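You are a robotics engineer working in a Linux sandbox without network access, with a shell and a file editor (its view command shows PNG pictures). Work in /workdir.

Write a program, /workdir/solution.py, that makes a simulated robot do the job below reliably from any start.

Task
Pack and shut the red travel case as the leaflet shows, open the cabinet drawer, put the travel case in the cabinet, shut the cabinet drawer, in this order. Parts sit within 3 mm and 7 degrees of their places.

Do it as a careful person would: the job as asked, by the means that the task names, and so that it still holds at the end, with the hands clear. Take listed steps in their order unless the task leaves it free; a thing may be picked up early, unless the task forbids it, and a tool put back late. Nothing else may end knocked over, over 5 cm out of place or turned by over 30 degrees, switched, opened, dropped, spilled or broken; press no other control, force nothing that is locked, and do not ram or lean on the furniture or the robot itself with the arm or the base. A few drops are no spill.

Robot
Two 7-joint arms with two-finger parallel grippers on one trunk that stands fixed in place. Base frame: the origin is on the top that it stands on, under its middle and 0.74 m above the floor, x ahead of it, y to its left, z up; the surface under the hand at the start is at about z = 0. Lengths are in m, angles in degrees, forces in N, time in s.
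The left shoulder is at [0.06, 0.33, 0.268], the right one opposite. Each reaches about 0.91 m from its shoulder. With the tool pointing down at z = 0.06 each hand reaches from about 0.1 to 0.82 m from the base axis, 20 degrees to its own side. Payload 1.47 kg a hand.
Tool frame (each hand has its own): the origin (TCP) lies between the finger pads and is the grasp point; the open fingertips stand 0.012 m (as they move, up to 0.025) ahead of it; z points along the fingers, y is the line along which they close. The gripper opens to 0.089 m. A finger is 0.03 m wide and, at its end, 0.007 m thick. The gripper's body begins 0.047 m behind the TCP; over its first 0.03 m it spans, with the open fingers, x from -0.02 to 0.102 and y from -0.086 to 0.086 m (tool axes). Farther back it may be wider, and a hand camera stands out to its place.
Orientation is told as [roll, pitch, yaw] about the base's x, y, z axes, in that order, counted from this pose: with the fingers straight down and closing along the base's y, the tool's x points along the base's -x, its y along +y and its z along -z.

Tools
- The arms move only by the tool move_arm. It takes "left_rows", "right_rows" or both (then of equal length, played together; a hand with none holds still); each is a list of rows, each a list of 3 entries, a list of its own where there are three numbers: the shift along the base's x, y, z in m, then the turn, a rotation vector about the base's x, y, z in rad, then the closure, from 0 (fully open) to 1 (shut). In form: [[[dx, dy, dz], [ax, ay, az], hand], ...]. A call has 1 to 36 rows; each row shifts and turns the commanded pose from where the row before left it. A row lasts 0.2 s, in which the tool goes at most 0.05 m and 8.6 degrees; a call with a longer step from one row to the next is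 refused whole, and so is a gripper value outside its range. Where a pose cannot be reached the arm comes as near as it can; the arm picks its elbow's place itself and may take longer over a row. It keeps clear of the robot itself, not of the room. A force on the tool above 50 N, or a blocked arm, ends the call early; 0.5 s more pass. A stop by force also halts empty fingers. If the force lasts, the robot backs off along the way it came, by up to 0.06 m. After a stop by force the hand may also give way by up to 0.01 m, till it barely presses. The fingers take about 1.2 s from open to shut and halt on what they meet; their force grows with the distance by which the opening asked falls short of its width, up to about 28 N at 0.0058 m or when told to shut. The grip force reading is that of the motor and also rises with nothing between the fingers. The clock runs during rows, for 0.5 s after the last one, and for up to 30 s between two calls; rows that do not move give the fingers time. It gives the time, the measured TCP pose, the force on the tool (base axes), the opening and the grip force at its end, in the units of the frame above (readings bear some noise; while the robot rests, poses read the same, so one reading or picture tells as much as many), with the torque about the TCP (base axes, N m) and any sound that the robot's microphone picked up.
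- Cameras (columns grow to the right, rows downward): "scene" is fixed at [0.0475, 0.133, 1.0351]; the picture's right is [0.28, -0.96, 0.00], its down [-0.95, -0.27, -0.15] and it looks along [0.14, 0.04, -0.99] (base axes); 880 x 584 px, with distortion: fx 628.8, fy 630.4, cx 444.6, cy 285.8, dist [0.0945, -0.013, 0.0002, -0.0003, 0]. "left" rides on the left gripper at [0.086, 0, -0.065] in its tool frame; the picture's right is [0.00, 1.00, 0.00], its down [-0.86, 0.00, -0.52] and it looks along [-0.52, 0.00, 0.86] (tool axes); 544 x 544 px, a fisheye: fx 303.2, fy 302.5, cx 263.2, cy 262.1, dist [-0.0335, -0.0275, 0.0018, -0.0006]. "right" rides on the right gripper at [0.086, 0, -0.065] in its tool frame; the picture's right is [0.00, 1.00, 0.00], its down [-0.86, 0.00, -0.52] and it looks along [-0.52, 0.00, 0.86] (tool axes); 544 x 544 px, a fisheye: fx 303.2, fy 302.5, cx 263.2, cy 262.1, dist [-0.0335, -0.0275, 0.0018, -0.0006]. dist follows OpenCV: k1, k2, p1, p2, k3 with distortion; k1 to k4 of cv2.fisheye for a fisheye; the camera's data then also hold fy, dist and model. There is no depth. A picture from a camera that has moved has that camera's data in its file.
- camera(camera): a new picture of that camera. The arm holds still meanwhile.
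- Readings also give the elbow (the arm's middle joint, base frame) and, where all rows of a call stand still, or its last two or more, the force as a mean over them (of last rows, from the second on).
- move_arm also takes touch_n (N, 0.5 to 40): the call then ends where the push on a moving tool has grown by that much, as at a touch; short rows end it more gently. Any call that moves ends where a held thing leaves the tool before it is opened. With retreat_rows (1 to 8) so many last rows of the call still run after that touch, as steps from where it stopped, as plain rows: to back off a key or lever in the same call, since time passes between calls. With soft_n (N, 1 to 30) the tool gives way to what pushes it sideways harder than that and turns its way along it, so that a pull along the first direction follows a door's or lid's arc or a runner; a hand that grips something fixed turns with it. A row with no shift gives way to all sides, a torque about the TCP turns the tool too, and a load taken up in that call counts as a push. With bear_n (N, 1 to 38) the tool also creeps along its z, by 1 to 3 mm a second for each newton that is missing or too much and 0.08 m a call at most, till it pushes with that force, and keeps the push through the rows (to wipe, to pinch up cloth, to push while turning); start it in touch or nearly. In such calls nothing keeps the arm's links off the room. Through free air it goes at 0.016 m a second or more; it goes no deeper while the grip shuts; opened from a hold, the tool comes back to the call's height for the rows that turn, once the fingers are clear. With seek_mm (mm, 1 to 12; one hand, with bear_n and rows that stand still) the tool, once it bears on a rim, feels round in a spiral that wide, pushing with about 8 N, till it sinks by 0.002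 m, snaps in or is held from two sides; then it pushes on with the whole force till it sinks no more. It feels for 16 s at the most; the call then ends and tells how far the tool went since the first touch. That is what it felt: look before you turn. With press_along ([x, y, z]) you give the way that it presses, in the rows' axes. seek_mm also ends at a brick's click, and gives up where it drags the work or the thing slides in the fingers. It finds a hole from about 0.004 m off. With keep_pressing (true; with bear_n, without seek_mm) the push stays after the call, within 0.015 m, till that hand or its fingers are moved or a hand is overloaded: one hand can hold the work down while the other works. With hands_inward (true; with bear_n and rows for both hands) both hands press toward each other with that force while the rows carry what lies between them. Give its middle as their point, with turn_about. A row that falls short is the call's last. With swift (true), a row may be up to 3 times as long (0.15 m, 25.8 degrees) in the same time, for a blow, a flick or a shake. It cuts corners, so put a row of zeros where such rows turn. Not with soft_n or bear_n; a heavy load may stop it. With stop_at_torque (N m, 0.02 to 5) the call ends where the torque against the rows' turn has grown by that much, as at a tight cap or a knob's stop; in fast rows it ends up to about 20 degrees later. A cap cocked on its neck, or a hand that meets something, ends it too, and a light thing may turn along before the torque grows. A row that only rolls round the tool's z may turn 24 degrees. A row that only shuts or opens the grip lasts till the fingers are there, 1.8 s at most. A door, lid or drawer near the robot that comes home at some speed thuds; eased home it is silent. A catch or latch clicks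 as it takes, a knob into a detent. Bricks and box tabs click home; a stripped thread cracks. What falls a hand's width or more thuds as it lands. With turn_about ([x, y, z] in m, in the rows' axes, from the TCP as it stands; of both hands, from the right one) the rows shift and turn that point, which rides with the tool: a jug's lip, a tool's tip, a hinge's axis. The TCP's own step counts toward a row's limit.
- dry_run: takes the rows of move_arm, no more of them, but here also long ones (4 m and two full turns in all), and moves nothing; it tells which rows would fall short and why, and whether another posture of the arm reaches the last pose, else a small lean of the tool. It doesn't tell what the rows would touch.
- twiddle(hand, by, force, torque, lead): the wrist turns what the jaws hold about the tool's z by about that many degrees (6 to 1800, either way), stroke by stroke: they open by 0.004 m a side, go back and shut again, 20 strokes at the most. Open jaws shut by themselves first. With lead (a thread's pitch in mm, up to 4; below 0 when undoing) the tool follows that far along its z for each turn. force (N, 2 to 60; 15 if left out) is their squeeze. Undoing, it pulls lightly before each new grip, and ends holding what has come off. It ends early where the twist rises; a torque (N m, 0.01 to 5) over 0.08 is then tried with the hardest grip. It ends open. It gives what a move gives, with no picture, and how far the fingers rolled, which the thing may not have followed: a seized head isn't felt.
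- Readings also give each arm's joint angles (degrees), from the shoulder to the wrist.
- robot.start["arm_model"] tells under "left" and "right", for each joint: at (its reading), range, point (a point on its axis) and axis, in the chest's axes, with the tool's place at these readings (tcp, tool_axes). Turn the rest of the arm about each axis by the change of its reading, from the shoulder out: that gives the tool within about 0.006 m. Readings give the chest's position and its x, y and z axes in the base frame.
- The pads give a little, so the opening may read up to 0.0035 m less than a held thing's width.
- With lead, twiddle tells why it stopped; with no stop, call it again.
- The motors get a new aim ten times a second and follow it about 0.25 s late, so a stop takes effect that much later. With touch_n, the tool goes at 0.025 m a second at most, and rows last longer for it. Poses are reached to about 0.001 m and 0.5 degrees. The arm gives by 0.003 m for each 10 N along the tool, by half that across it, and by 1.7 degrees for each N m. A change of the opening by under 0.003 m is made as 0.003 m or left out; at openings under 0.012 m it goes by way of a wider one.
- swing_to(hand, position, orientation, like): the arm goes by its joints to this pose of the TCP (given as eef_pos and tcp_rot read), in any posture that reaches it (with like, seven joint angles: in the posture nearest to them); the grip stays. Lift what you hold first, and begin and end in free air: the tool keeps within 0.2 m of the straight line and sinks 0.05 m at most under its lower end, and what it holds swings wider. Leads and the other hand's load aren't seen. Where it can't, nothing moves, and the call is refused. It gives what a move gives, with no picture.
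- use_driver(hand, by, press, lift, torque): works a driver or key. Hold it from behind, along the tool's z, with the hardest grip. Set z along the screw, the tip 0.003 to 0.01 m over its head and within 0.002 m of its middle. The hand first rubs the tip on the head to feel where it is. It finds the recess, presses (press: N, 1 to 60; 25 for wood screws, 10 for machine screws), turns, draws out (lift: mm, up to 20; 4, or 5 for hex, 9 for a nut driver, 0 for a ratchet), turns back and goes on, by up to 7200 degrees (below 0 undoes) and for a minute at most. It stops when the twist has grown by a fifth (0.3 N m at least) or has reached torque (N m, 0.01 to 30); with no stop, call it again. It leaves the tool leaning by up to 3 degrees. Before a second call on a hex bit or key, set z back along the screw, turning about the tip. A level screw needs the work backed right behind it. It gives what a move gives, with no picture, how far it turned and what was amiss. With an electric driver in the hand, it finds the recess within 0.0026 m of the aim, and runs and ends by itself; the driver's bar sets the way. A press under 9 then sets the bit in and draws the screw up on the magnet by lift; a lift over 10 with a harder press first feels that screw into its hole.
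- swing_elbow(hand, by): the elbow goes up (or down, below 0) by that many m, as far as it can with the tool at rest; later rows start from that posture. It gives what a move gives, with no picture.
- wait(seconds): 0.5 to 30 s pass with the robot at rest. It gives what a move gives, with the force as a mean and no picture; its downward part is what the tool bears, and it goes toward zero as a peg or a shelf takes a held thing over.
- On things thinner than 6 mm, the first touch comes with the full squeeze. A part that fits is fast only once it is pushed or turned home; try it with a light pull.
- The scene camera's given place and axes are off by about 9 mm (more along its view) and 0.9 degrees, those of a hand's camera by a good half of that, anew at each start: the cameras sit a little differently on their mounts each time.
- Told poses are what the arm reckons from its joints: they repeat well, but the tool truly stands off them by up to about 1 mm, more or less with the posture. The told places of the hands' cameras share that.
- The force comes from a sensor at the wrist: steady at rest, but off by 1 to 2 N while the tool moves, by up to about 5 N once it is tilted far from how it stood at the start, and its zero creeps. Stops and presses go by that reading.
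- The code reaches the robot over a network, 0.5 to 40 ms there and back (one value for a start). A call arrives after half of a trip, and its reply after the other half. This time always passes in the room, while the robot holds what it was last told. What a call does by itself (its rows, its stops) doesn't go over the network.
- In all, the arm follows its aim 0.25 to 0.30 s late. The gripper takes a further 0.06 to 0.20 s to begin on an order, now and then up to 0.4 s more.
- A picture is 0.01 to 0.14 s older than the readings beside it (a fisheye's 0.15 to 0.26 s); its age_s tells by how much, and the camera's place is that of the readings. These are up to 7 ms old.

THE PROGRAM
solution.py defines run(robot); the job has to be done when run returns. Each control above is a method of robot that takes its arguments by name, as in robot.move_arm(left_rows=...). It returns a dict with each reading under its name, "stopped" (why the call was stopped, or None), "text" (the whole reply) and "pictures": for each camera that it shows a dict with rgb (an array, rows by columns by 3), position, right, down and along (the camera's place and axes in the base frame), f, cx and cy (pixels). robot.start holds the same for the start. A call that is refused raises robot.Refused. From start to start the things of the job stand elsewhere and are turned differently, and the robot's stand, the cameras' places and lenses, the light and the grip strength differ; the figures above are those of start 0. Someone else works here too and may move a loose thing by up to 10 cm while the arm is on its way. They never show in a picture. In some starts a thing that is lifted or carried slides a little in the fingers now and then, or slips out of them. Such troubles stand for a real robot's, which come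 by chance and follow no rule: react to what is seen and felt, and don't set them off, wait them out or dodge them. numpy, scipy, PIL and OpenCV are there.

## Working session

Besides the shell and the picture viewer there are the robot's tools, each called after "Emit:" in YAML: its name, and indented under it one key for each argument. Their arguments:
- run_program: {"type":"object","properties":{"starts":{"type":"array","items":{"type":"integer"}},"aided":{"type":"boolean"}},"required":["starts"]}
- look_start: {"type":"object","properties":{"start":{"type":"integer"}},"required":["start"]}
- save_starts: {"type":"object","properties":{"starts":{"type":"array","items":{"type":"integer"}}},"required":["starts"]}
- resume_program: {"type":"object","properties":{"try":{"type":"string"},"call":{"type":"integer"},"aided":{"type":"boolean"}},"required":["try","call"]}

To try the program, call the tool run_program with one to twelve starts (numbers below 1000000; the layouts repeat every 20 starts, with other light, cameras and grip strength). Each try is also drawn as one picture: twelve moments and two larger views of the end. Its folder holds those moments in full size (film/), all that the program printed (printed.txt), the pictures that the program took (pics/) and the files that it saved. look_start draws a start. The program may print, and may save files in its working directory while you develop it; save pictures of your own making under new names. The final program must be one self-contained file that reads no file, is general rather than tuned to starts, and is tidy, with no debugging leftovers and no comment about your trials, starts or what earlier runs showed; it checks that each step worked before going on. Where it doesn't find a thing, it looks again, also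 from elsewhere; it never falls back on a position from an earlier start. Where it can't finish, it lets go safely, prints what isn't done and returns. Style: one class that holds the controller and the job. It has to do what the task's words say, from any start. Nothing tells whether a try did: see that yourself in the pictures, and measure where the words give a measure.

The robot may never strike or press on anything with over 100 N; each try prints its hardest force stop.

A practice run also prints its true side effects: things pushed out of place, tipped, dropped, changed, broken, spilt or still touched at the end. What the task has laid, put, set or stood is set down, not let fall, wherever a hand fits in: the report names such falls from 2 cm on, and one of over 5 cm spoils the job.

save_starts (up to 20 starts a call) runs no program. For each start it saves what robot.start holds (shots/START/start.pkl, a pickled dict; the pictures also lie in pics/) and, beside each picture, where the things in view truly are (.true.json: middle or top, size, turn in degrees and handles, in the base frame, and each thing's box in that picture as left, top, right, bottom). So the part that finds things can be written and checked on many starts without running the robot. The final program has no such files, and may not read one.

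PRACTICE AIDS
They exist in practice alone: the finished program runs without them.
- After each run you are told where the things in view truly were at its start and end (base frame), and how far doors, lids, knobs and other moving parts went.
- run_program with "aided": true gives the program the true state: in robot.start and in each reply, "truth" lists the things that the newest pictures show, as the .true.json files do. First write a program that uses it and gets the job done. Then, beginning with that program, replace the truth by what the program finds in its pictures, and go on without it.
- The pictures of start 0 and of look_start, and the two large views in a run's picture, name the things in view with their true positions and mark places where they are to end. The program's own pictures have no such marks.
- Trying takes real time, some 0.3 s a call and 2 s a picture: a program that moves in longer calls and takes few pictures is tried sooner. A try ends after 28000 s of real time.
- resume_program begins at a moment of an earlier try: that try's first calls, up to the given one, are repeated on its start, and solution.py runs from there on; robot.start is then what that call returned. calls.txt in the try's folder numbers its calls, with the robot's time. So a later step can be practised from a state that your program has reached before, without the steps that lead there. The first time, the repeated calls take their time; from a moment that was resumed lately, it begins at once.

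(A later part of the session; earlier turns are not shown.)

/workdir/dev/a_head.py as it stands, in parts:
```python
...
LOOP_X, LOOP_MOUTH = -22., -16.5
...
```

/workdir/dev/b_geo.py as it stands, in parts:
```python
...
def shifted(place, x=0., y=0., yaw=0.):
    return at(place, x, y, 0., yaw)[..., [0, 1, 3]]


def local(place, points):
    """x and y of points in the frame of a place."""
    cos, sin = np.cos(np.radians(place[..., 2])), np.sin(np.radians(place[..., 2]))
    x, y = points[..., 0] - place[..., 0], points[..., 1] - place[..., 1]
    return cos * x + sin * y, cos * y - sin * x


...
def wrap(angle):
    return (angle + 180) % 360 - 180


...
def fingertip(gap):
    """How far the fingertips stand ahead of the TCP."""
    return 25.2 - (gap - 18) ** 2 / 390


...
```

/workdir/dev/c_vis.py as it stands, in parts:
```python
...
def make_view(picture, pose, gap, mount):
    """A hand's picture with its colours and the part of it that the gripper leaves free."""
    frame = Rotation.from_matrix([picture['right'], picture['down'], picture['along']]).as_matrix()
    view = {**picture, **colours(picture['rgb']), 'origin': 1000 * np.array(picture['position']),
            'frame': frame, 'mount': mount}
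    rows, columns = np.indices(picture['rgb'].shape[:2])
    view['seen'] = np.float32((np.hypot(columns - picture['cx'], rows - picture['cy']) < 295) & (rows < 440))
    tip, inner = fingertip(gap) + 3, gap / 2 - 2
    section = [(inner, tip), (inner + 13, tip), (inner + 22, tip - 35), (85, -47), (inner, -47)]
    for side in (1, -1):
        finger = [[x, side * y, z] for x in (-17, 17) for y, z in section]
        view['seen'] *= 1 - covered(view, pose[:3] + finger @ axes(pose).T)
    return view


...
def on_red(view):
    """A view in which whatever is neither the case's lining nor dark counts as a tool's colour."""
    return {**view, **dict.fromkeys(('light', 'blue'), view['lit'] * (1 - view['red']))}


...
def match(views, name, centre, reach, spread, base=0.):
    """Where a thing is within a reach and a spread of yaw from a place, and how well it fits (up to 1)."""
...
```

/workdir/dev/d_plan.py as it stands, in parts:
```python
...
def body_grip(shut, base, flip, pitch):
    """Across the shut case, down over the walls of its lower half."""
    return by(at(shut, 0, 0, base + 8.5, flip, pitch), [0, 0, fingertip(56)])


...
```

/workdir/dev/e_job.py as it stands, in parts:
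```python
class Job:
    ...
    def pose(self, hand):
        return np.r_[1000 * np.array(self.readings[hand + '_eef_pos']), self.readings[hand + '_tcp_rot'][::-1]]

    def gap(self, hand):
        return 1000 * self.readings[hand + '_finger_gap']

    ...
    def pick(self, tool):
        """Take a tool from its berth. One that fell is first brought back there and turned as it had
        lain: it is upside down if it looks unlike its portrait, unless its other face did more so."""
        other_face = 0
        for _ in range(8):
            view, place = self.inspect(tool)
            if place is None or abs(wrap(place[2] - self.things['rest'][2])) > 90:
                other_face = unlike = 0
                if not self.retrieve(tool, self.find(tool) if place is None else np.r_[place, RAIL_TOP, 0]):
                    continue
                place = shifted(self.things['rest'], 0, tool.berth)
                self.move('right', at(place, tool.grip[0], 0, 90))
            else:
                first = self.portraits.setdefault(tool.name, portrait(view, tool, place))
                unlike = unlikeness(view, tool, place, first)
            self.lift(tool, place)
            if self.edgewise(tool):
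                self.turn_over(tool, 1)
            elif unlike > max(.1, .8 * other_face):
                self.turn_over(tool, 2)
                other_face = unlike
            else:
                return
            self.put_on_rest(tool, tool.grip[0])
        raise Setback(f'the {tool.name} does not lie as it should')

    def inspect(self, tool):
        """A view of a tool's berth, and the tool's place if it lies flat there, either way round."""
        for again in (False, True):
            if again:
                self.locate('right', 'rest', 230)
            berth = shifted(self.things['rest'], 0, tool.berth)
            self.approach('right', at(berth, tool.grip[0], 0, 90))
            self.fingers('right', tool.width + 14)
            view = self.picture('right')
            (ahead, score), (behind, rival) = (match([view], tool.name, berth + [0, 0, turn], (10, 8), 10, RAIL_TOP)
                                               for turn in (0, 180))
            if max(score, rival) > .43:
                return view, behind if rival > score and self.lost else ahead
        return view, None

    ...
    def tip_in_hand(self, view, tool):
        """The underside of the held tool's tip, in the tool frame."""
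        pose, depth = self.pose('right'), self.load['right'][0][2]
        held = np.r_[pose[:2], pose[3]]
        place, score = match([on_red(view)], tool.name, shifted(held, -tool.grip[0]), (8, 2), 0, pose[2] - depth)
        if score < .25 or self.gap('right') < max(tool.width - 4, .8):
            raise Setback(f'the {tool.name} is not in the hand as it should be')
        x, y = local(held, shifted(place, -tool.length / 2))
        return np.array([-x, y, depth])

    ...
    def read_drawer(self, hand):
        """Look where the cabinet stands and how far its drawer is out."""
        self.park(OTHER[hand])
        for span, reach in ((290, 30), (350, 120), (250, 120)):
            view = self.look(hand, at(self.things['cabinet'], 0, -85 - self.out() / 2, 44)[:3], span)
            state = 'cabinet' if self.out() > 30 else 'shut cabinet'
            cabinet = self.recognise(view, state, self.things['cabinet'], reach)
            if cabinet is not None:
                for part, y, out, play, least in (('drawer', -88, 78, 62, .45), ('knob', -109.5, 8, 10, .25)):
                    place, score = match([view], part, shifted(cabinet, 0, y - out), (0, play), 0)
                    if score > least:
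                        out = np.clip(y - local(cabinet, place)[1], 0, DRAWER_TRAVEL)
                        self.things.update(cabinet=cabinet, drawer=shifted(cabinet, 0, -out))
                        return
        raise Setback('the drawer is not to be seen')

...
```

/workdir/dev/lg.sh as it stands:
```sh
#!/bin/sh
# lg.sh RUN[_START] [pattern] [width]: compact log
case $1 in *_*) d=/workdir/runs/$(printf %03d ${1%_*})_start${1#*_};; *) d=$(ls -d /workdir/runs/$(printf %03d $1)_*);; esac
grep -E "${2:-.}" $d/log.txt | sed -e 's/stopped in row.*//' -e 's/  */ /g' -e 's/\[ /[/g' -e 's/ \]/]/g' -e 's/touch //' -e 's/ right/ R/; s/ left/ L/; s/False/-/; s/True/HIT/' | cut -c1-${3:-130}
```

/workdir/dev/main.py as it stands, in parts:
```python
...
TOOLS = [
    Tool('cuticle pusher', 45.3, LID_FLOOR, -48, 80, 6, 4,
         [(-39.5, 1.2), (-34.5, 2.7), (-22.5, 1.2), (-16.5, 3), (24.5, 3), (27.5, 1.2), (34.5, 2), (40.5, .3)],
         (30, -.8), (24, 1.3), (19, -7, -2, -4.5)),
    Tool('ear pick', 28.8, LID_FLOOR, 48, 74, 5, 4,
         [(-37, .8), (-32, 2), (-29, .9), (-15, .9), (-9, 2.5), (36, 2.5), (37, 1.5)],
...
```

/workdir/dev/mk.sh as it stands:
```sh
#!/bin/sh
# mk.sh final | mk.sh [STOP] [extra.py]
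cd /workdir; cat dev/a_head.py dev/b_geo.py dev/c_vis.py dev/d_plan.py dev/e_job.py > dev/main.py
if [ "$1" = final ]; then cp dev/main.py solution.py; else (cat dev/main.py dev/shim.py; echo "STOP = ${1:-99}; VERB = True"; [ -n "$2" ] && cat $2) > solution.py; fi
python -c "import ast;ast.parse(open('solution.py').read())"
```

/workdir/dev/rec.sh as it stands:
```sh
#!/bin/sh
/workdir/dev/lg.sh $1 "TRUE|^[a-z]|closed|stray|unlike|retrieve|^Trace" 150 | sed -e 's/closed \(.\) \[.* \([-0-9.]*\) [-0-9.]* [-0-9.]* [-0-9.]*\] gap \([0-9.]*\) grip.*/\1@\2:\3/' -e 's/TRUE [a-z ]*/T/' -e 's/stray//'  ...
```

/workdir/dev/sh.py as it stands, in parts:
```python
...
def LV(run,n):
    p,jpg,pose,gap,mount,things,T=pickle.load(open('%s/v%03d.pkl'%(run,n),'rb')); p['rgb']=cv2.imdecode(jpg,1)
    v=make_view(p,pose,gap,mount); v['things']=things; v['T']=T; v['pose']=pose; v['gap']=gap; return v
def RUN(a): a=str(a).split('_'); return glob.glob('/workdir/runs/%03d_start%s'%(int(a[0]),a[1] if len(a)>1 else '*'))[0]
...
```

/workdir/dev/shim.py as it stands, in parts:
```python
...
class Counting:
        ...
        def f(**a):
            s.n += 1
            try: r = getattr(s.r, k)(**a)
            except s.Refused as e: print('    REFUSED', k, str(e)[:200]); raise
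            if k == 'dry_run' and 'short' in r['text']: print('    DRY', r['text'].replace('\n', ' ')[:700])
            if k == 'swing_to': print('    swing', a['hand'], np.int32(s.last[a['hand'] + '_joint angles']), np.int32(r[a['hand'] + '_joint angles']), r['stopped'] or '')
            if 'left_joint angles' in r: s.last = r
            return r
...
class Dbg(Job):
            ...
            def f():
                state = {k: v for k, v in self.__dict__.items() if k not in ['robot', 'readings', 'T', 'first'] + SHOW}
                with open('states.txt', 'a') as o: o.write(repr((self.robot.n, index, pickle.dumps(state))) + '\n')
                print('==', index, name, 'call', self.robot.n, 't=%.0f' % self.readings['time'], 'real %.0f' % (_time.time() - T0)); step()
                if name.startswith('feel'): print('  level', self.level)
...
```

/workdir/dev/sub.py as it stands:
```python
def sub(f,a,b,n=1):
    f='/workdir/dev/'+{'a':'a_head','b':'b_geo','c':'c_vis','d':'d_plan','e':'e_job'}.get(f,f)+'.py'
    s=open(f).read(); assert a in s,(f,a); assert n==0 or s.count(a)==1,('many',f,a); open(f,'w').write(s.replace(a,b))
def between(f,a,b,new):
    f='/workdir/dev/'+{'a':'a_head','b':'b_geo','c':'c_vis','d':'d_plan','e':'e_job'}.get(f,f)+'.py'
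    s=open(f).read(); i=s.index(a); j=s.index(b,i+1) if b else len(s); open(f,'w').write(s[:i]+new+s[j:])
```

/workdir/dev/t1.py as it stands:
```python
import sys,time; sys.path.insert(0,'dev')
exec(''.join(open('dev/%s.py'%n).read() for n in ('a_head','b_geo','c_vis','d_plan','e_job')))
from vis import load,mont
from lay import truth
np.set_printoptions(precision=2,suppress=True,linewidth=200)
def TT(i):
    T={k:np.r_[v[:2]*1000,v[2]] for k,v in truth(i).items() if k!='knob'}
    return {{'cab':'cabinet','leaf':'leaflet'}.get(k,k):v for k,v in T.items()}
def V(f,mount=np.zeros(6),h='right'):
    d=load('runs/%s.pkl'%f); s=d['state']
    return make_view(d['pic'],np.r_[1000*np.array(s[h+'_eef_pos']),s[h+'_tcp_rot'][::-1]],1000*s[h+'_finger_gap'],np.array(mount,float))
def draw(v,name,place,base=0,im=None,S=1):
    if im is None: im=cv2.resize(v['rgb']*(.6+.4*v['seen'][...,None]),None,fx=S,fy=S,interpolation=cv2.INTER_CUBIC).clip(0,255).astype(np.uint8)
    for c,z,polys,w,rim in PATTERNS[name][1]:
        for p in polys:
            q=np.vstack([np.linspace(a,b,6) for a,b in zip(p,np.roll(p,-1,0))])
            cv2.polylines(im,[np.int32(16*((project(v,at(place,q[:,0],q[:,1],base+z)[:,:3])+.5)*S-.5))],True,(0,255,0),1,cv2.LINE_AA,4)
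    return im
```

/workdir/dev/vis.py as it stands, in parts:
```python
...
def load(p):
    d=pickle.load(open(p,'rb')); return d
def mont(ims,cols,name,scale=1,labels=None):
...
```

```bash
cd /workdir; python dev/t17.py 83 2>&1 | head -12; for s in 82 90; do dev/lg.sh 83_$s "." 150 | grep -B12 -A14 "not in the hand" | grep -v "match case\|fit case"; echo; done
```

```text
083_start100 |  0.4/-0.7  1.2/ 0.5  |  1.2/ 1.1 -0.8/-1.6  |  0.0/-0.5  1.2/-0.0  |  1.2/ 0.6  0.4/-0.5  |  1.2/ 0.9  0.0/-1.2  |  1.2/ 1.1  0.8/-0.1 
083_start103 |  0.8/ 1.3  0.8/ 0.2  |  0.0/ 0.7 -0.8/-1.1  |  0.8/ 1.3  0.8/ 0.6  |  1.6/ 2.1  0.0/-0.3  |  1.6/ 2.2  0.0/-1.3! |  0.8/ 1.4  0.4/-0.2 
083_start105 |  0.0/-0.3  0.8/ 0.4  |  0.0/-0.4 -1.2/-1.5  | -0.4/ 0.0 -0.8/-1.3  |  0.0/ 0.3  0.0/-0.8  | -0.4/-0.1  0.0/-1.9  |  0.0/ 0.1  0.0/-1.3 
083_start108 |  0.4/ 0.7  0.8/ 0.8  |  1.2/ 1.3 -0.8/-0.5  |  0.8/ 1.6  0.8/ 1.0  |  0.0/ 0.3  0.4/ 0.3  |  0.8/ 0.5 -0.4/-0.4  |  0.4/-0.0  0.0/-0.2 
083_start81 |  1.2/ 1.8  0.4/ 0.1  |  0.8/ 2.0 -0.8/-1.1  | -0.4/ 0.7  0.8/ 0.5  |  0.8/ 1.3 -0.8/-1.1  |  0.4/ 0.2  0.0/-0.7  |  0.4/ 0.7  0.0/-0.2 
083_start82 |  0.4/-0.0  0.0/-0.1  |  0.4/ 0.3 -0.4/-0.7  |  1.3/ 1.9  0.8/ 0.4  |  0.0/ 0.4  0.0/-0.8  |  0.8/ 0.3  0.0/-1.2  |  1.2/ 1.4  0.0/-0.5 
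083_start84 |  1.2/ 1.0  1.2/ 0.4  |  0.0/ 0.0 -0.8/-1.1  | -0.4/-1.0  0.8/ 0.4  |  0.4/ 0.0 -0.4/-1.0  |  0.8/ 0.3  0.0/-1.0  |  0.4/-0.0  0.4/-0.5 
083_start87 |  0.8/ 0.6  1.2/-0.1  |  0.8/ 0.5 -0.4/-1.8  |  0.4/-0.1  1.2/ 0.3  |  1.6/ 1.4  0.4/-0.5  |  0.0/-0.2  0.0/-1.4  |  1.2/ 0.9  0.0/-1.3 
083_start89 | -1.6/-1.5  0.8/ 0.9  |  0.0/ 0.8 -0.8/-0.8  | -1.6/-1.2  1.2/ 1.0  |  0.0/ 0.7  0.4/-0.2  |  0.4/ 0.0  0.4/-0.4  |  0.4/ 1.1  0.4/-0.3 
083_start90 | -0.4/-0.4  0.8/ 1.0  | -0.8/-0.3 -0.4/-0.4  | -0.4/-0.2  1.2/ 1.3  |  0.0/-0.1  0.0/-0.5  |  0.8/ 0.2 -0.4/-0.6  |  0.0/ 0.3  0.0/-0.2 
083_start91 |  0.8/ 0.1  0.8/ 0.8  | -0.8/-0.2  0.0/-0.2  | -0.8/-1.0  1.2/ 0.6  |  1.6/ 1.2  0.4/-0.1  |  0.4/ 0.2  0.0/-0.6  |  0.8/ 0.7  0.4/-0.2 
083_start96 | -1.2/-1.1  1.2/ 0.5  |  0.8/ 1.1 -1.2/-1.8  |  0.8/ 0.6  1.2/ 0.3  |  0.8/ 0.6 -0.4/-1.1  |  0.0/-0.5  0.0/-0.6  |  0.8/ 0.2  0.0/-0.7 
 pic 65 R [431.5 -201.4 89.7 -61.4 -0.3 0.1] j [42 -1 -23 143 -1 37 -98] t=886
 match tweezers [419.5 -180.7 -61.] d [-2. 0. 0.] 0.82
 match tweezers [418.9 -178.7 119.] d [4. -0.4 0.] 0.75
 TRUE tweezers [421. -181. 21.] -61.0 tilt 0
 unlike 0.000
 R - [432.7 -204.4 46.9 -61.4 -0.2 0.1] off [-0.4 0.8 -0.3] F [0.3 -0.5 0.6] gap 21.9 
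 R HIT [433. -204.3 43.5 -61.4 -0.3 0.1] off [-0.1 0.9 5.3] F [0.3 -0.6 0.7] gap 21.9 
 closed R [430.2 -200.1 43.2 -60.9 0.5 0.1] gap 7.6 grip 23.1 F [0.7 -0.5 3.1] j [41 6 -21 145 6 28 -104]
 MOVED twees [-130 148 20] -80
 pic 66 R [274.9 -46.3 64. -140.9 0.5 -0.1] j [53 -3 0 152 0 30 13] t=901
 match tweezers [292.2 -33.3 -140.9] d [0.4 0.8 0.] 0.25
 R HIT [431.1 -200.9 43.4 -60.9 -0.3 0.1] off [-0.1 0.8 1.] F [0.8 -0.5 0.9] gap 7.6 
pack the tweezers: the tweezers is not in the hand as it should be
== 10 pack the tweezers call 604 t=914 real 615
 MOVED twees [129 -150 -20] 80
 pic 67 R [430.9 -201.7 90.1 -60.9 0.1 -0.3] j [37 -1 -18 143 0 37 -99] t=918
 match tweezers [418.4 -182.7 -61.] d [-0.8 -2. 0.] 0.79
 match tweezers [417.5 -180.4 119.] d [3.2 1.6 0.] 0.74
 TRUE tweezers [420. -183. 21.] -61.0 tilt 0
 unlike 0.032
 R - [432.1 -206.9 47.9 -60.9 0.1 -0.3] off [0.2 0.3 0.7] F [0.2 -0.4 0.3] gap 22.7 
 R HIT [432.3 -207. 43.4 -60.9 0.1 -0.3] off [0.4 0.2 5.2] F [0.1 -0.7 0.6] gap 22.7 
 closed R [428.9 -201.8 43. -61.1 0. 0.] gap 7.6 grip 22.9 F [0.9 0.2 2.6] j [36 6 -16 145 3 28 -102]
 MOVED twees [-129 151 20] -80
 pic 68 R [275.2 -44.8 64.1 -141.2 -0.2 -0.2] j [49 -2 3 151 0 31 13] t=932
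 match tweezers [291.9 -32.4 -141.2] d [1.2 0.8 0.] 0.25
 tip_in_hand tweezers [59.8 0.8 25.]

 pic 49 R [473. -212.3 90.3 -95.6 0.2 0.3] j [60 6 -44 136 7 38 -74] t=651
 match tweezers [474.4 -189.8 -95.5] d [-2. -0.4 0.] 0.78
 match tweezers [475. -187.4 84.5] d [4.4 0. 0.] 0.70
 TRUE tweezers [475. -193. 21.] -95.0 tilt 0
 unlike 0.000
 R - [471.7 -216.9 47.6 -95.6 0.2 0.3] off [0. 0.8 0.4] F [-1.1 -0.4 -0.3] gap 22.1 
 R HIT [472.3 -216.8 43.6 -95.6 0.2 0.3] off [0.6 0.9 5.4] F [-0.7 0.2 -0.1] gap 22.1 
 closed R [471.7 -212.1 43.2 -95.6 0. -0.2] gap 7.6 grip 28.0 F [-0.9 -0.2 0.5] j [58 15 -41 136 19 32 -82]
 MOVED twees [-330 101 21] -15; restt [-5 1 0] 0
 pic 50 R [138.7 -109.6 64.4 -109.7 -0.2 0.1] j [79 -30 -12 174 -11 35 7] t=664
 match tweezers [144.6 -88.3 -109.7] d [-0. -1.6 0.] 0.25
 R HIT [472.9 -213.8 43.1 -95.6 -0.1 0.] off [0.4 -0.1 0.9] F [-1. -0.2 0.] gap 7.6 
pack the tweezers: the tweezers is not in the hand as it should be
== 10 pack the tweezers call 438 t=677 real 461
 swing R [64 -4 -47 131 -4 51 -65] [21 -3 -5 131 0 51 -68] 
 MOVED twees [330 -103 -21] 14
 pic 51 R [472. -213.6 89.8 -95.6 0.2 -0.3] j [21 5 -5 136 1 38 -69] t=684
 match tweezers [473.9 -190.9 -95.5] d [-0.8 -0.8 0.] 0.77
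 match tweezers [474.1 -188.5 84.5] d [3.2 0.8 0.] 0.70
 TRUE tweezers [475. -195. 21.] -96.0 tilt 0
 unlike 0.031
 R - [471.3 -218.6 47.6 -95.6 0.2 -0.3] off [0.1 0.2 0.4] F [-0.8 -0.3 -0.6] gap 22.9 
 R HIT [471.3 -218.4 43.5 -95.6 0.2 -0.3] off [0.1 0.4 5.3] F [-0.8 -0.1 -0.6] gap 22.9 
 closed R [471.9 -212.3 43.5 -95.2 0. 0.3] gap 7.6 grip 28.1 F [-1.4 0. 1.7] j [15 11 0 137 0 30 -68]
 MOVED twees [-330 103 20] -14
 pic 52 R [138.9 -109. 63.4 -110. -0.3 0.1] j [51 -31 26 174 22 36 -14] t=697
 match tweezers [144.9 -89. -110.] d [1.2 -1.2 0.] 0.26
```

```bash
cd /workdir && for t in "tweezers" "ear pick" "cuticle pusher" "nail file" "fingernail clipper" "toenail clipper"; do echo "$t:"; cat runs/0{67,73,74,80,83}_start*/log.txt | grep -B1 "tip_in_hand $t" | grep match | awk '{printf "%s ", $NF}'; echo; done; python dev/sh.py 83_82 66 S=2 C=2 crop=140,100,400,400 && cp v/a.png v/b.png; python - <<'E'
exec(open('dev/sh.py').read().split("if __name__")[0])
ims=[]
for r,n in (('83_82',66),('83_90',50)):
    v=LV(RUN(r),n); o=on_red(v)
    for im in (v['rgb'],np.dstack([np.uint8(255*o['blue']*v['seen'])]*3),np.dstack([np.uint8(255*v['blue']*v['seen'])]*3)):
        ims.append(cv2.resize(im[100:400,160:380],None,fx=1.6,fy=1.6))
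mont(ims,3,'v/a.png')
E
```

```text
tweezers:
0.57 0.55 0.55 0.54 0.59 0.56 0.44 0.57 0.53 0.56 0.48 0.52 0.48 0.59 0.58 0.46 0.57 0.58 0.57 0.55 0.52 0.31 0.34 0.41 0.28 0.47 0.44 0.32 0.57 0.32 0.28 0.48 0.53 0.35 0.48 0.28 0.58 0.35 0.31 0.42 0.43 0.35 0.39 0.57 0.55 0.54 0.33 0.55 0.35 0.25 0.35 0.35 0.49 0.26 0.55 0.54 
ear pick:
0.49 0.45 0.53 0.55 0.55 0.47 0.45 0.50 0.48 0.51 0.48 0.52 0.51 0.55 0.53 0.50 0.50 0.51 0.54 0.54 0.52 0.46 0.47 0.47 0.50 0.47 0.47 0.53 0.50 0.53 0.53 0.49 0.49 0.49 0.48 0.46 0.52 0.49 0.53 0.50 0.43 0.47 0.41 0.53 0.51 0.48 0.43 0.54 0.48 0.45 0.50 0.45 0.56 0.48 0.53 0.51 
cuticle pusher:
0.54 0.54 0.57 0.57 0.58 0.54 0.47 0.56 0.50 0.57 0.49 0.55 0.48 0.59 0.59 0.52 0.59 0.58 0.59 0.55 0.56 0.54 0.48 0.53 0.53 0.52 0.54 0.51 0.57 0.50 0.50 0.54 0.50 0.50 0.56 0.52 0.53 0.50 0.49 0.47 0.47 0.53 0.46 0.58 0.51 0.53 0.52 0.49 0.60 0.56 0.54 0.46 0.55 0.49 0.53 0.51 
nail file:
0.68 0.67 0.71 0.71 0.73 0.70 0.64 0.69 0.68 0.71 0.65 0.70 0.67 0.72 0.71 0.67 0.70 0.68 0.72 0.68 0.68 0.54 0.60 0.59 0.56 0.63 0.67 0.59 0.69 0.56 0.54 0.66 0.69 0.56 0.72 0.57 0.70 0.58 0.60 0.57 0.52 0.58 0.71 0.71 0.69 0.60 0.53 0.70 0.55 0.57 0.56 0.50 0.71 0.52 0.71 0.70 
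fingernail clipper:
0.68 0.68 0.69 0.63 0.71 0.65 0.62 0.62 0.65 0.63 0.65 0.65 0.70 0.69 0.67 0.60 0.66 0.65 0.65 0.68 0.61 0.41 0.39 0.43 0.52 0.55 0.59 0.56 0.69 0.46 0.54 0.57 0.60 0.58 0.62 0.42 0.62 0.45 0.60 0.61 0.44 0.35 0.54 0.67 0.67 0.59 0.33 0.68 0.42 0.37 0.61 0.56 0.65 0.42 0.66 0.67 
toenail clipper:
0.69 0.68 0.69 0.70 0.72 0.71 0.65 0.68 0.65 0.65 0.66 0.67 0.70 0.72 0.72 0.65 0.69 0.72 0.69 0.72 0.61 0.56 0.54 0.59 0.64 0.57 0.66 0.61 0.70 0.58 0.63 0.64 0.64 0.58 0.64 0.53 0.72 0.57 0.61 0.68 0.63 0.58 0.57 0.70 0.71 0.61 0.47 0.70 0.58 0.60 0.64 0.69 0.67 0.67 0.71 0.71 
```

View /workdir/v/a.png

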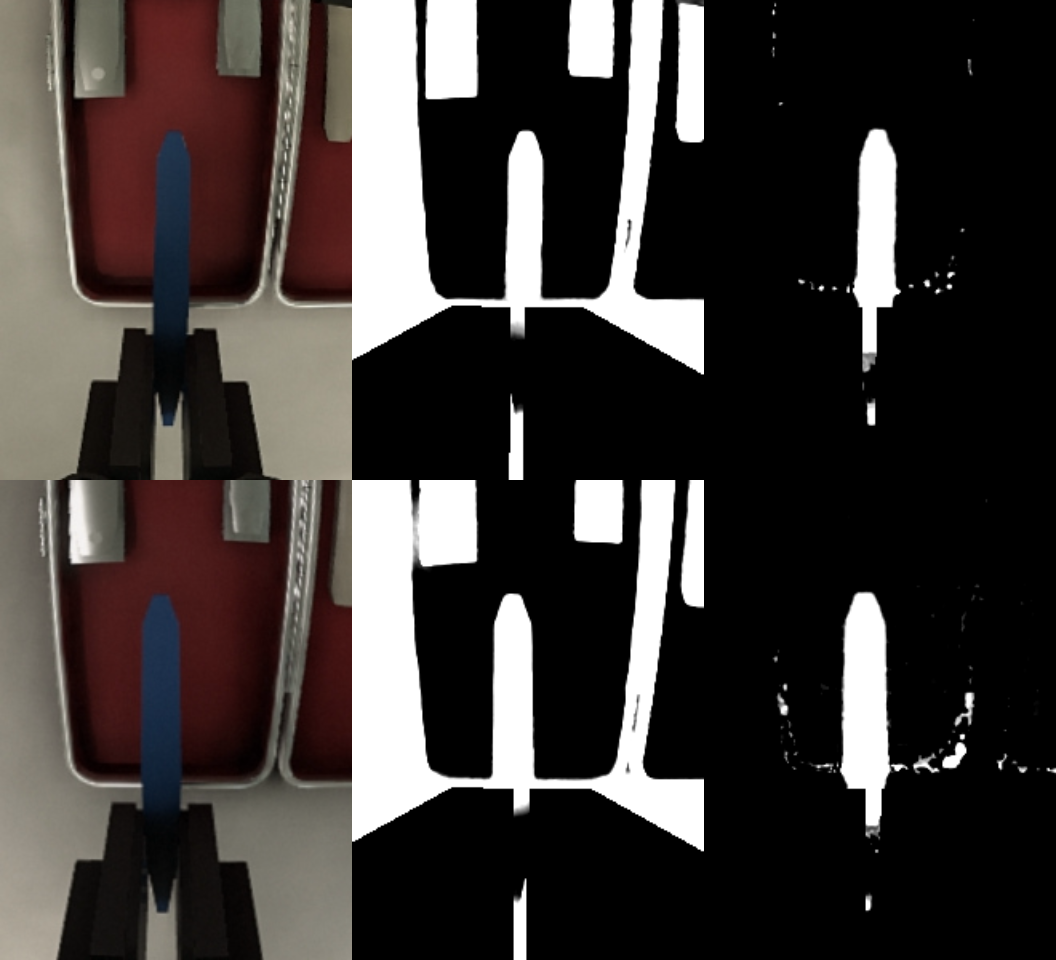

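```bash
cd /workdir && python - <<'E'
exec(open('dev/sub.py').read())
sub('c',"""    tip, inner = fingertip(gap) + 3, gap / 2 - 2
""","""    tip, inner = fingertip(gap) + 3, gap / 2 - 2 if gap > 15 else -2  # a narrow gap lies in deep shade
""")
E
dev/mk.sh; cat > dev/t22.py <<'E'
# tip_in_hand offline
exec(open('/workdir/dev/sh.py').read().split("if __name__")[0])
import re,collections
from multiprocessing import Pool
def job(d):
    out=[]; n=0
    for l in open(d+'/log.txt'):
        m=re.match(r'  pic (\d+)',l)
        if m: n=int(m[1])
        m=re.match(r'  tip_in_hand (.*) \[(.*)\]',l)
        if m:
            tool=[t for t in TOOLS if t.name==m[1]][0]; tip=np.array(m[2].split(),float); v=LV(d,n); pose=v['pose']; held=np.r_[pose[:2],pose[3]]
            place,score=match([on_red(v)],tool.name,shifted(held,-tool.grip[0]),(8,2),0,pose[2]-tip[2])
            x,y=local(held,shifted(place,-tool.length/2))
            _,neg=match([on_red(v)],tool.name,shifted(held,-tool.grip[0],12),(8,2),0,pose[2]-tip[2])
            out.append((tool.name,score,-x-tip[0],y-tip[1],neg))
    return out
ds=[d for r in sys.argv[1:] for d in sorted(glob.glob('/workdir/runs/%03d_start*'%int(r)))]
R=collections.defaultdict(list)
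for o in Pool(8).map(job,ds):
    for e in o: R[e[0]].append(e[1:])
np.set_printoptions(precision=2,suppress=True)
for k,v in R.items(): v=np.array(v); print('%-20s'%k,len(v),'min',v.min(0),'max',v.max(0),'mean',v.mean(0))
E
nproc; time python dev/t22.py 73 74 80 83
```

```text
2
cuticle pusher       48 min [ 0.43 -0.   -0.4  -0.44] max [0.53 0.4  0.4  0.36] mean [ 0.48  0.07 -0.02 -0.36]
ear pick             48 min [ 0.41 -0.4  -0.4  -0.44] max [ 0.56  0.4   0.   -0.33] mean [ 0.49  0.02 -0.01 -0.38]
nail file            48 min [ 0.52 -2.   -0.   -0.61] max [0.62 0.8  0.   0.14] mean [ 0.58 -0.2  -0.   -0.47]
fingernail clipper   48 min [ 0.34 -1.2  -0.4  -0.37] max [0.58 1.2  0.   0.14] mean [ 0.47  0.41 -0.01 -0.3 ]
toenail clipper      48 min [ 0.42 -0.   -0.4  -0.52] max [0.6  1.6  0.   0.07] mean [ 0.52  0.86 -0.03 -0.25]
tweezers             48 min [ 0.33 -0.   -0.4  -0.34] max [0.44 0.4  0.4  0.16] mean [ 0.38  0.2   0.02 -0.28]
real	0m25.757s
user	0m46.219s
sys	0m2.854s
```

```bash
cd /workdir && python - <<'E'
exec(open('dev/sub.py').read())
sub('e',"if score < .25 or self.gap('right') < max(tool.width - 4, .8):","if score < .2 or self.gap('right') < max(tool.width - 4, .8):")
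import glob,re,collections,numpy as np
R=collections.defaultdict(list)
for r in (73,74,80,83):
  for d in sorted(glob.glob('runs/%03d_start*'%r)):
    L=open(d+'/log.txt').read().split('\n'); step=0; tag=d[5:8]+'_'+d.split('start')[1]
    for i,l in enumerate(L):
        if l.startswith('=='): step=int(l.split()[1]); sname=' '.join(l.split()[2:]).split(' call')[0]
        m=re.match(r'    match ([a-z ]*) \[.* (-?[0-9.]+)$',l)
        if m:
            name,s=m[1],float(m[2]); nxt=' '.join(L[i+1:i+3])
            if step==0: continue
            if name in('case','shut case','rest','cabinet','shut cabinet','drawer','knob'): R[name+(' @%d'%step if step>11 else '')].append((s,tag))
            elif L[i+1].startswith('    match '+name) and 'TRUE' in L[i+2]: R['berth '+name].append((s,tag))
            elif 'lie_of' in nxt: R['lie '+name].append((s,tag))
        m=re.match(r'    solve .* ([0-9.]+)$',l)
        if m: R['-misfit'].append((-float(m[1]),tag))
        if l.startswith('    fit') and l.endswith('None'): R['fit None %s @%d'%(l.split()[1],step)].append((0,tag))
        m=re.match(r'    fit ([a-z ]*) .*, (\d+)\)$',l)
        if m: R['edges '+m[1]].append((int(m[2]),tag))
for k in sorted(R):
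    v=sorted(R[k]); print('%-28s'%k,len(v),'med %.2f'%v[len(v)//2][0],' '.join('%.2f(%s)'%e for e in v[:4]))
E
```

```text
-misfit                      96 med -0.24 -0.37(074_67) -0.33(073_58) -0.32(083_82) -0.31(073_50)
berth cuticle pusher         53 med 0.68 -0.60(073_50) -0.59(073_50) -0.55(073_50) 0.51(080_77)
berth ear pick               51 med 0.62 0.42(083_84) 0.45(083_84) 0.49(073_59) 0.50(074_65)
berth fingernail clipper     48 med 0.71 0.55(073_40) 0.56(073_58) 0.60(080_77) 0.60(080_78)
berth nail file              48 med 0.75 0.57(074_65) 0.57(080_77) 0.61(073_54) 0.63(080_83)
berth toenail clipper        54 med 0.64 -0.66(074_60) -0.65(074_60) -0.62(083_105) -0.62(083_105)
berth tweezers               54 med 0.76 -0.83(080_75) -0.83(080_75) 0.62(073_54) 0.65(080_74)
cabinet @13                  17 med 0.62 0.53(073_51) 0.53(073_59) 0.55(073_40) 0.55(073_58)
cabinet @14                  58 med 0.65 0.47(080_77) 0.52(073_59) 0.54(073_40) 0.54(083_91)
cabinet @15                  50 med 0.83 0.47(080_77) 0.55(074_69) 0.55(080_85) 0.55(083_100)
cabinet @16                  40 med 0.88 0.64(074_61) 0.65(083_81) 0.68(080_80) 0.68(083_100)
case                         2224 med 0.76 -0.13(073_50) -0.13(073_59) -0.11(073_43) -0.10(073_40)
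case @12                     149 med 0.55 -0.17(083_84) -0.16(080_80) -0.16(080_88) -0.16(083_89)
drawer @12                   14 med 0.06 0.05(073_40) 0.05(073_48) 0.05(073_48) 0.06(073_43)
drawer @13                   78 med 0.06 0.05(074_60) 0.05(074_60) 0.05(074_60) 0.05(074_66)
drawer @14                   106 med 0.77 0.05(074_60) 0.05(074_60) 0.05(074_60) 0.05(074_60)
drawer @15                   62 med 0.83 0.06(073_40) 0.06(073_48) 0.06(073_50) 0.06(073_53)
drawer @16                   79 med 0.78 0.05(074_60) 0.05(074_60) 0.05(074_60) 0.06(074_61)
edges cabinet                165 med 36.00 27.00(073_51) 28.00(073_53) 28.00(074_65) 28.00(074_70)
edges case                   2910 med 113.00 33.00(073_46) 33.00(073_51) 34.00(073_46) 34.00(080_73)
edges shut cabinet           174 med 50.00 32.00(074_61) 33.00(083_91) 34.00(073_51) 34.00(074_61)
knob @12                     14 med 0.34 0.11(073_48) 0.21(073_48) 0.26(073_46) 0.27(073_40)
knob @13                     61 med 0.47 0.05(074_60) 0.08(074_66) 0.18(074_60) 0.19(074_66)
knob @14                     48 med 0.46 -0.01(074_60) 0.02(074_60) 0.03(074_60) 0.05(074_60)
knob @15                     12 med 0.35 0.23(073_54) 0.27(073_48) 0.29(073_59) 0.32(073_43)
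knob @16                     37 med 0.54 0.09(074_60) 0.21(074_60) 0.26(074_60) 0.29(074_66)
lie cuticle pusher           157 med 0.59 0.50(080_80) 0.50(080_80) 0.51(073_40) 0.51(074_68)
lie ear pick                 169 med 0.60 0.50(073_40) 0.50(073_48) 0.53(073_58) 0.54(073_54)
lie fingernail clipper       179 med 0.61 0.49(073_40) 0.54(080_78) 0.54(080_80) 0.55(073_54)
lie nail file                186 med 0.65 0.55(080_80) 0.57(073_54) 0.57(073_54) 0.57(073_54)
lie toenail clipper          185 med 0.63 0.35(073_54) 0.39(073_40) 0.39(073_59) 0.43(073_59)
lie tweezers                 220 med 0.67 0.61(083_84) 0.62(083_84) 0.63(080_77) 0.64(073_46)
rest                         119 med 0.75 0.54(083_87) 0.62(074_67) 0.63(083_87) 0.65(074_69)
rest @16                     12 med 0.95 0.90(073_48) 0.90(073_59) 0.92(073_40) 0.93(073_42)
rest @17                     46 med 0.95 0.82(080_85) 0.90(080_77) 0.91(074_62) 0.91(083_108)
shut cabinet @12             14 med 0.95 0.88(073_40) 0.90(073_42) 0.91(073_48) 0.91(073_59)
shut cabinet @13             61 med 0.93 0.67(074_61) 0.71(083_96) 0.75(083_100) 0.80(080_80)
shut cabinet @14             48 med 0.93 0.73(083_100) 0.80(080_80) 0.82(074_61) 0.85(074_60)
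shut cabinet @15             12 med 0.79 0.67(073_51) 0.73(073_58) 0.74(073_40) 0.75(073_42)
shut cabinet @16             39 med 0.75 0.65(074_61) 0.66(083_91) 0.67(080_77) 0.67(083_81)
shut case                    12 med 0.88 0.80(073_50) 0.81(073_59) 0.83(073_43) 0.85(073_48)
shut case @12                39 med 0.87 0.11(074_63) 0.15(074_63) 0.73(083_84) 0.76(080_80)
shut case @14                24 med 0.91 0.76(073_50) 0.77(073_59) 0.87(073_40) 0.88(073_52)
shut case @15                70 med 0.90 0.72(083_84) 0.78(074_67) 0.78(080_88) 0.80(074_69)
```

```bash
cd /workdir && cat runs/08[03]_start*/log.txt | grep "match knob" | awk '{print $NF}' | sort -n | tr '\n' ' '; echo; cat runs/08[03]_start*/log.txt | grep "match drawer" | awk '{print $NF}' | sort -n | tr '\n' ' '; echo; cat runs/0{73,74,80,83}_start*/log.txt | grep "unlike" | awk '$2>0{print $NF}' | sort -n | tr '\n' ' '; echo;  for d in runs/08[03]_start*; do awk '/^== 1 /{exit} /match/{n=$2; s=$NF; if (s>b[n]) b[n]=s} /pic/{p++} END{printf "%d: %.2f %.2f %.2f %.2f | ", p, b["case"], b["rest"], b["cabinet"], b["leaflet"]}' $d/log.txt; done; echo; dev/rec.sh 83_84 | cut -c1-900; dev/rec.sh 83_105 | cut -c1-900
```

```text
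0.46 0.47 0.48 0.50 0.50 0.50 0.50 0.51 0.51 0.52 0.53 0.53 0.54 0.54 0.54 0.54 0.54 0.54 0.54 0.54 0.54 0.55 0.55 0.55 0.55 0.55 0.55 0.56 0.56 0.56 0.56 0.56 0.56 0.56 0.56 0.56 0.57 0.57 0.57 0.57 0.57 0.57 0.57 0.57 0.57 0.57 0.57 0.57 0.57 0.57 0.57 0.57 0.57 0.58 0.58 0.58 0.58 0.58 0.58 0.58 0.58 0.58 0.59 0.59 0.59 0.59 0.60 0.60 0.60 0.60 0.60 0.60 0.60 0.60 0.61 0.61 0.61 0.62 
0.05 0.06 0.06 0.06 0.06 0.06 0.06 0.06 0.06 0.06 0.06 0.06 0.06 0.06 0.06 0.06 0.06 0.06 0.06 0.06 0.06 0.06 0.06 0.06 0.06 0.06 0.06 0.06 0.06 0.06 0.06 0.06 0.06 0.06 0.06 0.06 0.06 0.06 0.06 0.06 0.06 0.06 0.06 0.06 0.06 0.06 0.06 0.06 0.06 0.06 0.06 0.06 0.06 0.07 0.07 0.07 0.07 0.07 0.07 0.07 0.07 0.07 0.07 0.07 0.07 0.07 0.07 0.07 0.07 0.07 0.07 0.07 0.07 0.07 0.07 0.07 0.07 0.07 0.71 0.72 0.72 0.73 0.76 0.77 0.77 0.78 0.78 0.78 0.79 0.79 0.79 0.79 0.80 0.80 0.80 0.80 0.81 0.82 0.83 0.83 0.83 0.83 0.83 0.83 0.83 0.84 0.84 0.84 0.84 0.84 0.84 0.84 0.84 0.84 0.84 0.84 0.84 0.84 0.84 0.84 0.85 0.85 0.85 0.85 0.85 0.85 0.85 0.85 0.85 0.85 0.85 0.85 0.85 0.85 0.85 0.85 0.85 0.85 0.85 0.85 0.85 0.85 0.85 0.86 0.86 0.86 0.86 0.86 0.86 0.86 0.86 0.86 0.86 0.86 0.86 0.86 0.86 0.86 0.87 0.87 0.87 0.88 0.89 
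0.017 0.027 0.028 0.031 0.032 0.045 0.051 0.103 0.104 0.369 
2: 0.91 0.68 0.92 0.64 | 2: 0.76 0.61 0.94 0.56 | 2: 0.85 0.67 0.88 0.80 | 2: 0.94 0.62 0.93 0.63 | 2: 0.78 0.63 0.94 0.58 | 2: 0.67 0.57 0.94 0.71 | 2: 0.91 0.66 0.93 0.66 | 2: 0.72 0.51 0.94 0.69 | 2: 0.82 0.72 0.86 0.54 | 2: 0.95 0.64 0.93 0.55 | 2: 0.93 0.69 0.90 0.72 | 2: 0.87 0.68 0.92 0.69 | 2: 0.70 0.58 0.88 0.66 | 2: 0.93 0.74 0.94 0.53 | 2: 0.95 0.65 0.95 0.57 | 2: 0.90 0.67 0.94 0.68 | 2: 0.91 0.68 0.86 0.62 | 2: 0.94 0.72 0.93 0.65 | 2: 0.80 0.64 0.92 0.76 | 2: 0.87 0.59 0.94 0.66 | 2: 0.94 0.56 0.85 0.61 | 2: 0.95 0.62 0.94 0.48 | 2: 0.93 0.63 0.87 0.71 | 2: 0.87 0.60 0.90 0.66 | 
 R@34.7:6.8 R@81.6:0.0 T[253. -87. 20.] -111.0 tilt 0 u 0.000 R@42.8:6.1 R@47.9:0.0 T[341. -120. 20.] -111.0 tilt 0 u 0.000 R@41.8:5.3 
pack the ear pick: the R arm stopped: T[345. -123. 19.] -113.0 tilt 175 R@81.5:0.0 100 [344.6 -121.2 -113.1 18. 0.] 0.46 10 [344.8 -120.8 -113.1 18. 0.] 0.54 T[345. -123. 19.] -113.0 tilt 175 R@43.6:5.3 retrieve - T[341. -119. 19.] -111.0 tilt 177 u 0.369 R@42.8:4.9 L@142.8:5.3 R@117.5:4.2 L@142.8:4.2 R@117.9:4.9 T[341. -119. 20.] -111.0 tilt 0 u 0.103 R@43.:5.3 R@46.9:0.0 T[282. -97. 20.] -111.0 tilt 0 u 0.000 R@42.1:9.1 R@46.8:0.0 T[222. -74. 21.] -111.0 tilt 0 u 0.000 R@46.:9.9 R@45.1:0.0 T[312. -109. 22.] -111.0 tilt 0 u 0.000 R@45.4:12.2 R@46.2:0.0 T[372. -131. 21.] -111.0 tilt 0 u 0.000 R@43.3:7.6 R@45.5:0.0 R@34.1:6.8 L@38.2:2.3 L@141.4:0.0 L@54.3:22.8 L@30.1:55.9 L@53.6:22.8 
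 R@31.8:40.0 R@34.1:6.7 R@80.8:0.0 T[323. -223. 20.] -70.0 tilt 0 u 0.000 R@42.7:6.1 R@47.8:0.0 T[414. -191. 20.] -70.0 tilt 0 u 0.000 R@41.1:5.1 R@46.1:0.0 T[354. -212. 20.] -70.0 tilt 0 u 0.000 R@41.8:9.3 R@52.6:0.0 T[293. -233. 21.] -70.0 tilt 0 u 0.000 R@45.4:9.9 R@44.8:0.0 T[384. -201. 22.] -70.0 tilt 0 u 0.000 R@46.:12.2 
pack the toenail clipper: the R arm stopped: T[360. -127. 13.] -109.0 tilt 19 R@81.7:0.0 100 [361.2 -125.4 -108.2 13.4 0.] 0.28 100 [360.7 -127.7 -106.8 10.1 -0.3] 0.38 10 [360.8 -127.3 -106.4 10.2 -0.3] 0.34 T[360. -127. 13.] -109.0 tilt 19 R@28.:12.2 retrieve None T[231. -98. 4.] -90.0 tilt 0 R@81.7:0.0 100 [231.1 -97.8 -94.3 0. 0.] 0.54 10 [232.5 -97. -90.9 0. 0.] 0.56 T[231. -98. 4.] -90.0 tilt 0 R@25.2:12.2 retrieve - T[384. -201. 22.] -71.0 tilt 0 u 0.017 R@46.1:12.2 R@45.5:0.0 T[444. -180. 21.] -70.0 tilt 0 u 0.000 R@42.8:7.7 R@44.5:0.0 R@35.6:2.6 L@52.:23.0 L@27.3:56.0 L@52.6:23.7 R@32.9:40.0 
```

```bash
cd /workdir && python - <<'E'
exec(open('dev/sub.py').read())
sub('e',"""        for _ in range(8):
            view, place = self.inspect(tool)
""","""        for count in range(8):
            view, place = self.inspect(tool, .43 - .03 * count if self.lost else .33)
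""")
sub('e',"""    def inspect(self, tool):
        \"\"\"A view of a tool's berth, and the tool's place if it lies flat there, either way round.\"\"\"""","""    def inspect(self, tool, least):
        \"\"\"A view of a tool's berth, and the tool's place if it fits there that well, either way round.\"\"\"""")
sub('e',"if max(score, rival) > .43:","if max(score, rival) > least:")
sub('shim',"""    def inspect(self, tool):
        r = super().inspect(tool)""","""    def inspect(self, tool, least):
        r = super().inspect(tool, least)""")
E
cat > dev/t23.py <<'E'
# t23.py RUN..: true lies with the case open (after packing) vs shut (steps 13..)
import sys,glob,pickle,re,numpy as np
np.set_printoptions(precision=1,suppress=True,linewidth=200)
exec(open('dev/a_head.py').read()); exec(open('dev/b_geo.py').read())
R={}
for a in sys.argv[1:]:
  for d in sorted(glob.glob('runs/%03d_start*'%int(a))):
    st={}; step=0
    for l in open(d+'/log.txt'):
        if l.startswith('=='): step=int(l.split()[1])
        m=re.match(r'  pic (\d+)',l)
        if m: st[int(m[1])]=step
    true={}; prev=None
    for f in sorted(glob.glob(d+'/v*.pkl')):
        k=int(f[-7:-4])
        if st[k]<11: continue
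        T=pickle.load(open(f,'rb'))[-1]
        g=lambda v: np.r_[1000*np.array(v['centre'][:2]),v['yaw']]; h=shifted(g(T['travel case']),0,29.3)
        for t in TOOLS:
            v=[v for k_,v in T.items() if k_.endswith(t.name)][0]; x,y=local(h,g(v)); a_=wrap(v['yaw']-h[2])
            if t.lane>0 and y<0: y,a_=-y,-a_
            if abs(x-LOOP_X)<15 and abs(y-t.lane)<8: true.setdefault((t.name,st[k]>12),set()).add((x-LOOP_X,y-t.lane,a_))
    s=d[5:]
    for t in TOOLS:
        if (t.name,True) in true:
            b,e=np.mean(list(true[t.name,False]),0),np.mean(list(true[t.name,True]),0); R.setdefault(t.name,[]).append(np.r_[b,e])
            s+=' | %4.1f %4.1f %2.0f%s'%(*e,'!' if np.hypot(*e[:2])>2.5 or abs(e[2])>5 else ' ')
    if '!' in s: print(s)
for k,v in R.items():
    v=np.array(v); print('%-20s'%k,len(v),'end',v[:,3:].mean(0),v[:,3:].std(0),'change',(v[:,3:]-v[:,:3]).mean(0),(v[:,3:]-v[:,:3]).std(0),abs(v[:,3:]-v[:,:3]).max(0))
E
python dev/t23.py 74 80 83
```

```text
074_start60 |  1.4 -0.1 -4  |  0.8 -0.1 -2  |  1.1  0.7  2  |  2.1 -1.4 -0! |  1.1 -0.8  0  |  1.1 -0.5  1 
074_start64 | -0.2  1.5  0  |  0.0  0.5 -1  | -1.8  1.8  3! |  0.8 -0.3  0  |  0.9 -0.8  1  |  1.4 -0.8  0 
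074_start65 |  5.1 -0.0 -4! |  1.5  0.2 -8! | -0.2  0.4 -3  |  1.4 -0.9  0  |  1.0 -1.3  0  | -0.0 -0.3  0 
080_start79 | -0.7  1.1 -1  |  1.7 -0.5  0  |  0.1 -0.0  6! |  0.4 -1.1  0  |  1.5 -0.9  1  |  1.0 -0.5 -0 
080_start86 | -2.7 -0.3  0! |  0.7  0.4  1  |  0.6  1.2  4  |  0.2 -0.2 -0  |  0.3 -1.1  0  |  0.7 -0.4  0 
080_start88 |  1.8  1.9  0! |  1.5  0.6  0  |  1.5  1.7  0  |  1.8 -1.7  1! |  1.4 -1.6  0  |  0.2 -0.9  0 
cuticle pusher       35 end [ 0.4  1.1 -1. ] [1.3 0.8 1.4] change [ 0.1  0.4 -0.1] [0.5 0.6 0.6] [1.4 1.4 2. ]
ear pick             35 end [ 0.7  0.  -0.4] [0.7 0.4 1.4] change [ 0.   0.6 -0.2] [0.3 0.3 0.6] [0.8 1.5 3. ]
nail file            35 end [0.2 1.4 1.1] [0.9 0.5 1.5] change [ 0.   0.5 -0. ] [0.3 0.4 0.4] [0.7 1.2 1.3]
fingernail clipper   35 end [ 1.1 -0.8  0. ] [0.7 0.5 0.3] change [ 0.3 -0.1 -0. ] [0.3 0.4 0.3] [1.  1.  0.7]
toenail clipper      35 end [ 1.  -0.9  0.2] [0.6 0.4 0.4] change [ 0.2 -0.1  0. ] [0.3 0.4 0.3] [1.  1.  0.7]
tweezers             35 end [ 0.9 -0.5 -0.1] [0.6 0.4 0.5] change [ 0.2 -0.1 -0. ] [0.3 0.4 0.3] [1.  0.9 0.7]
```

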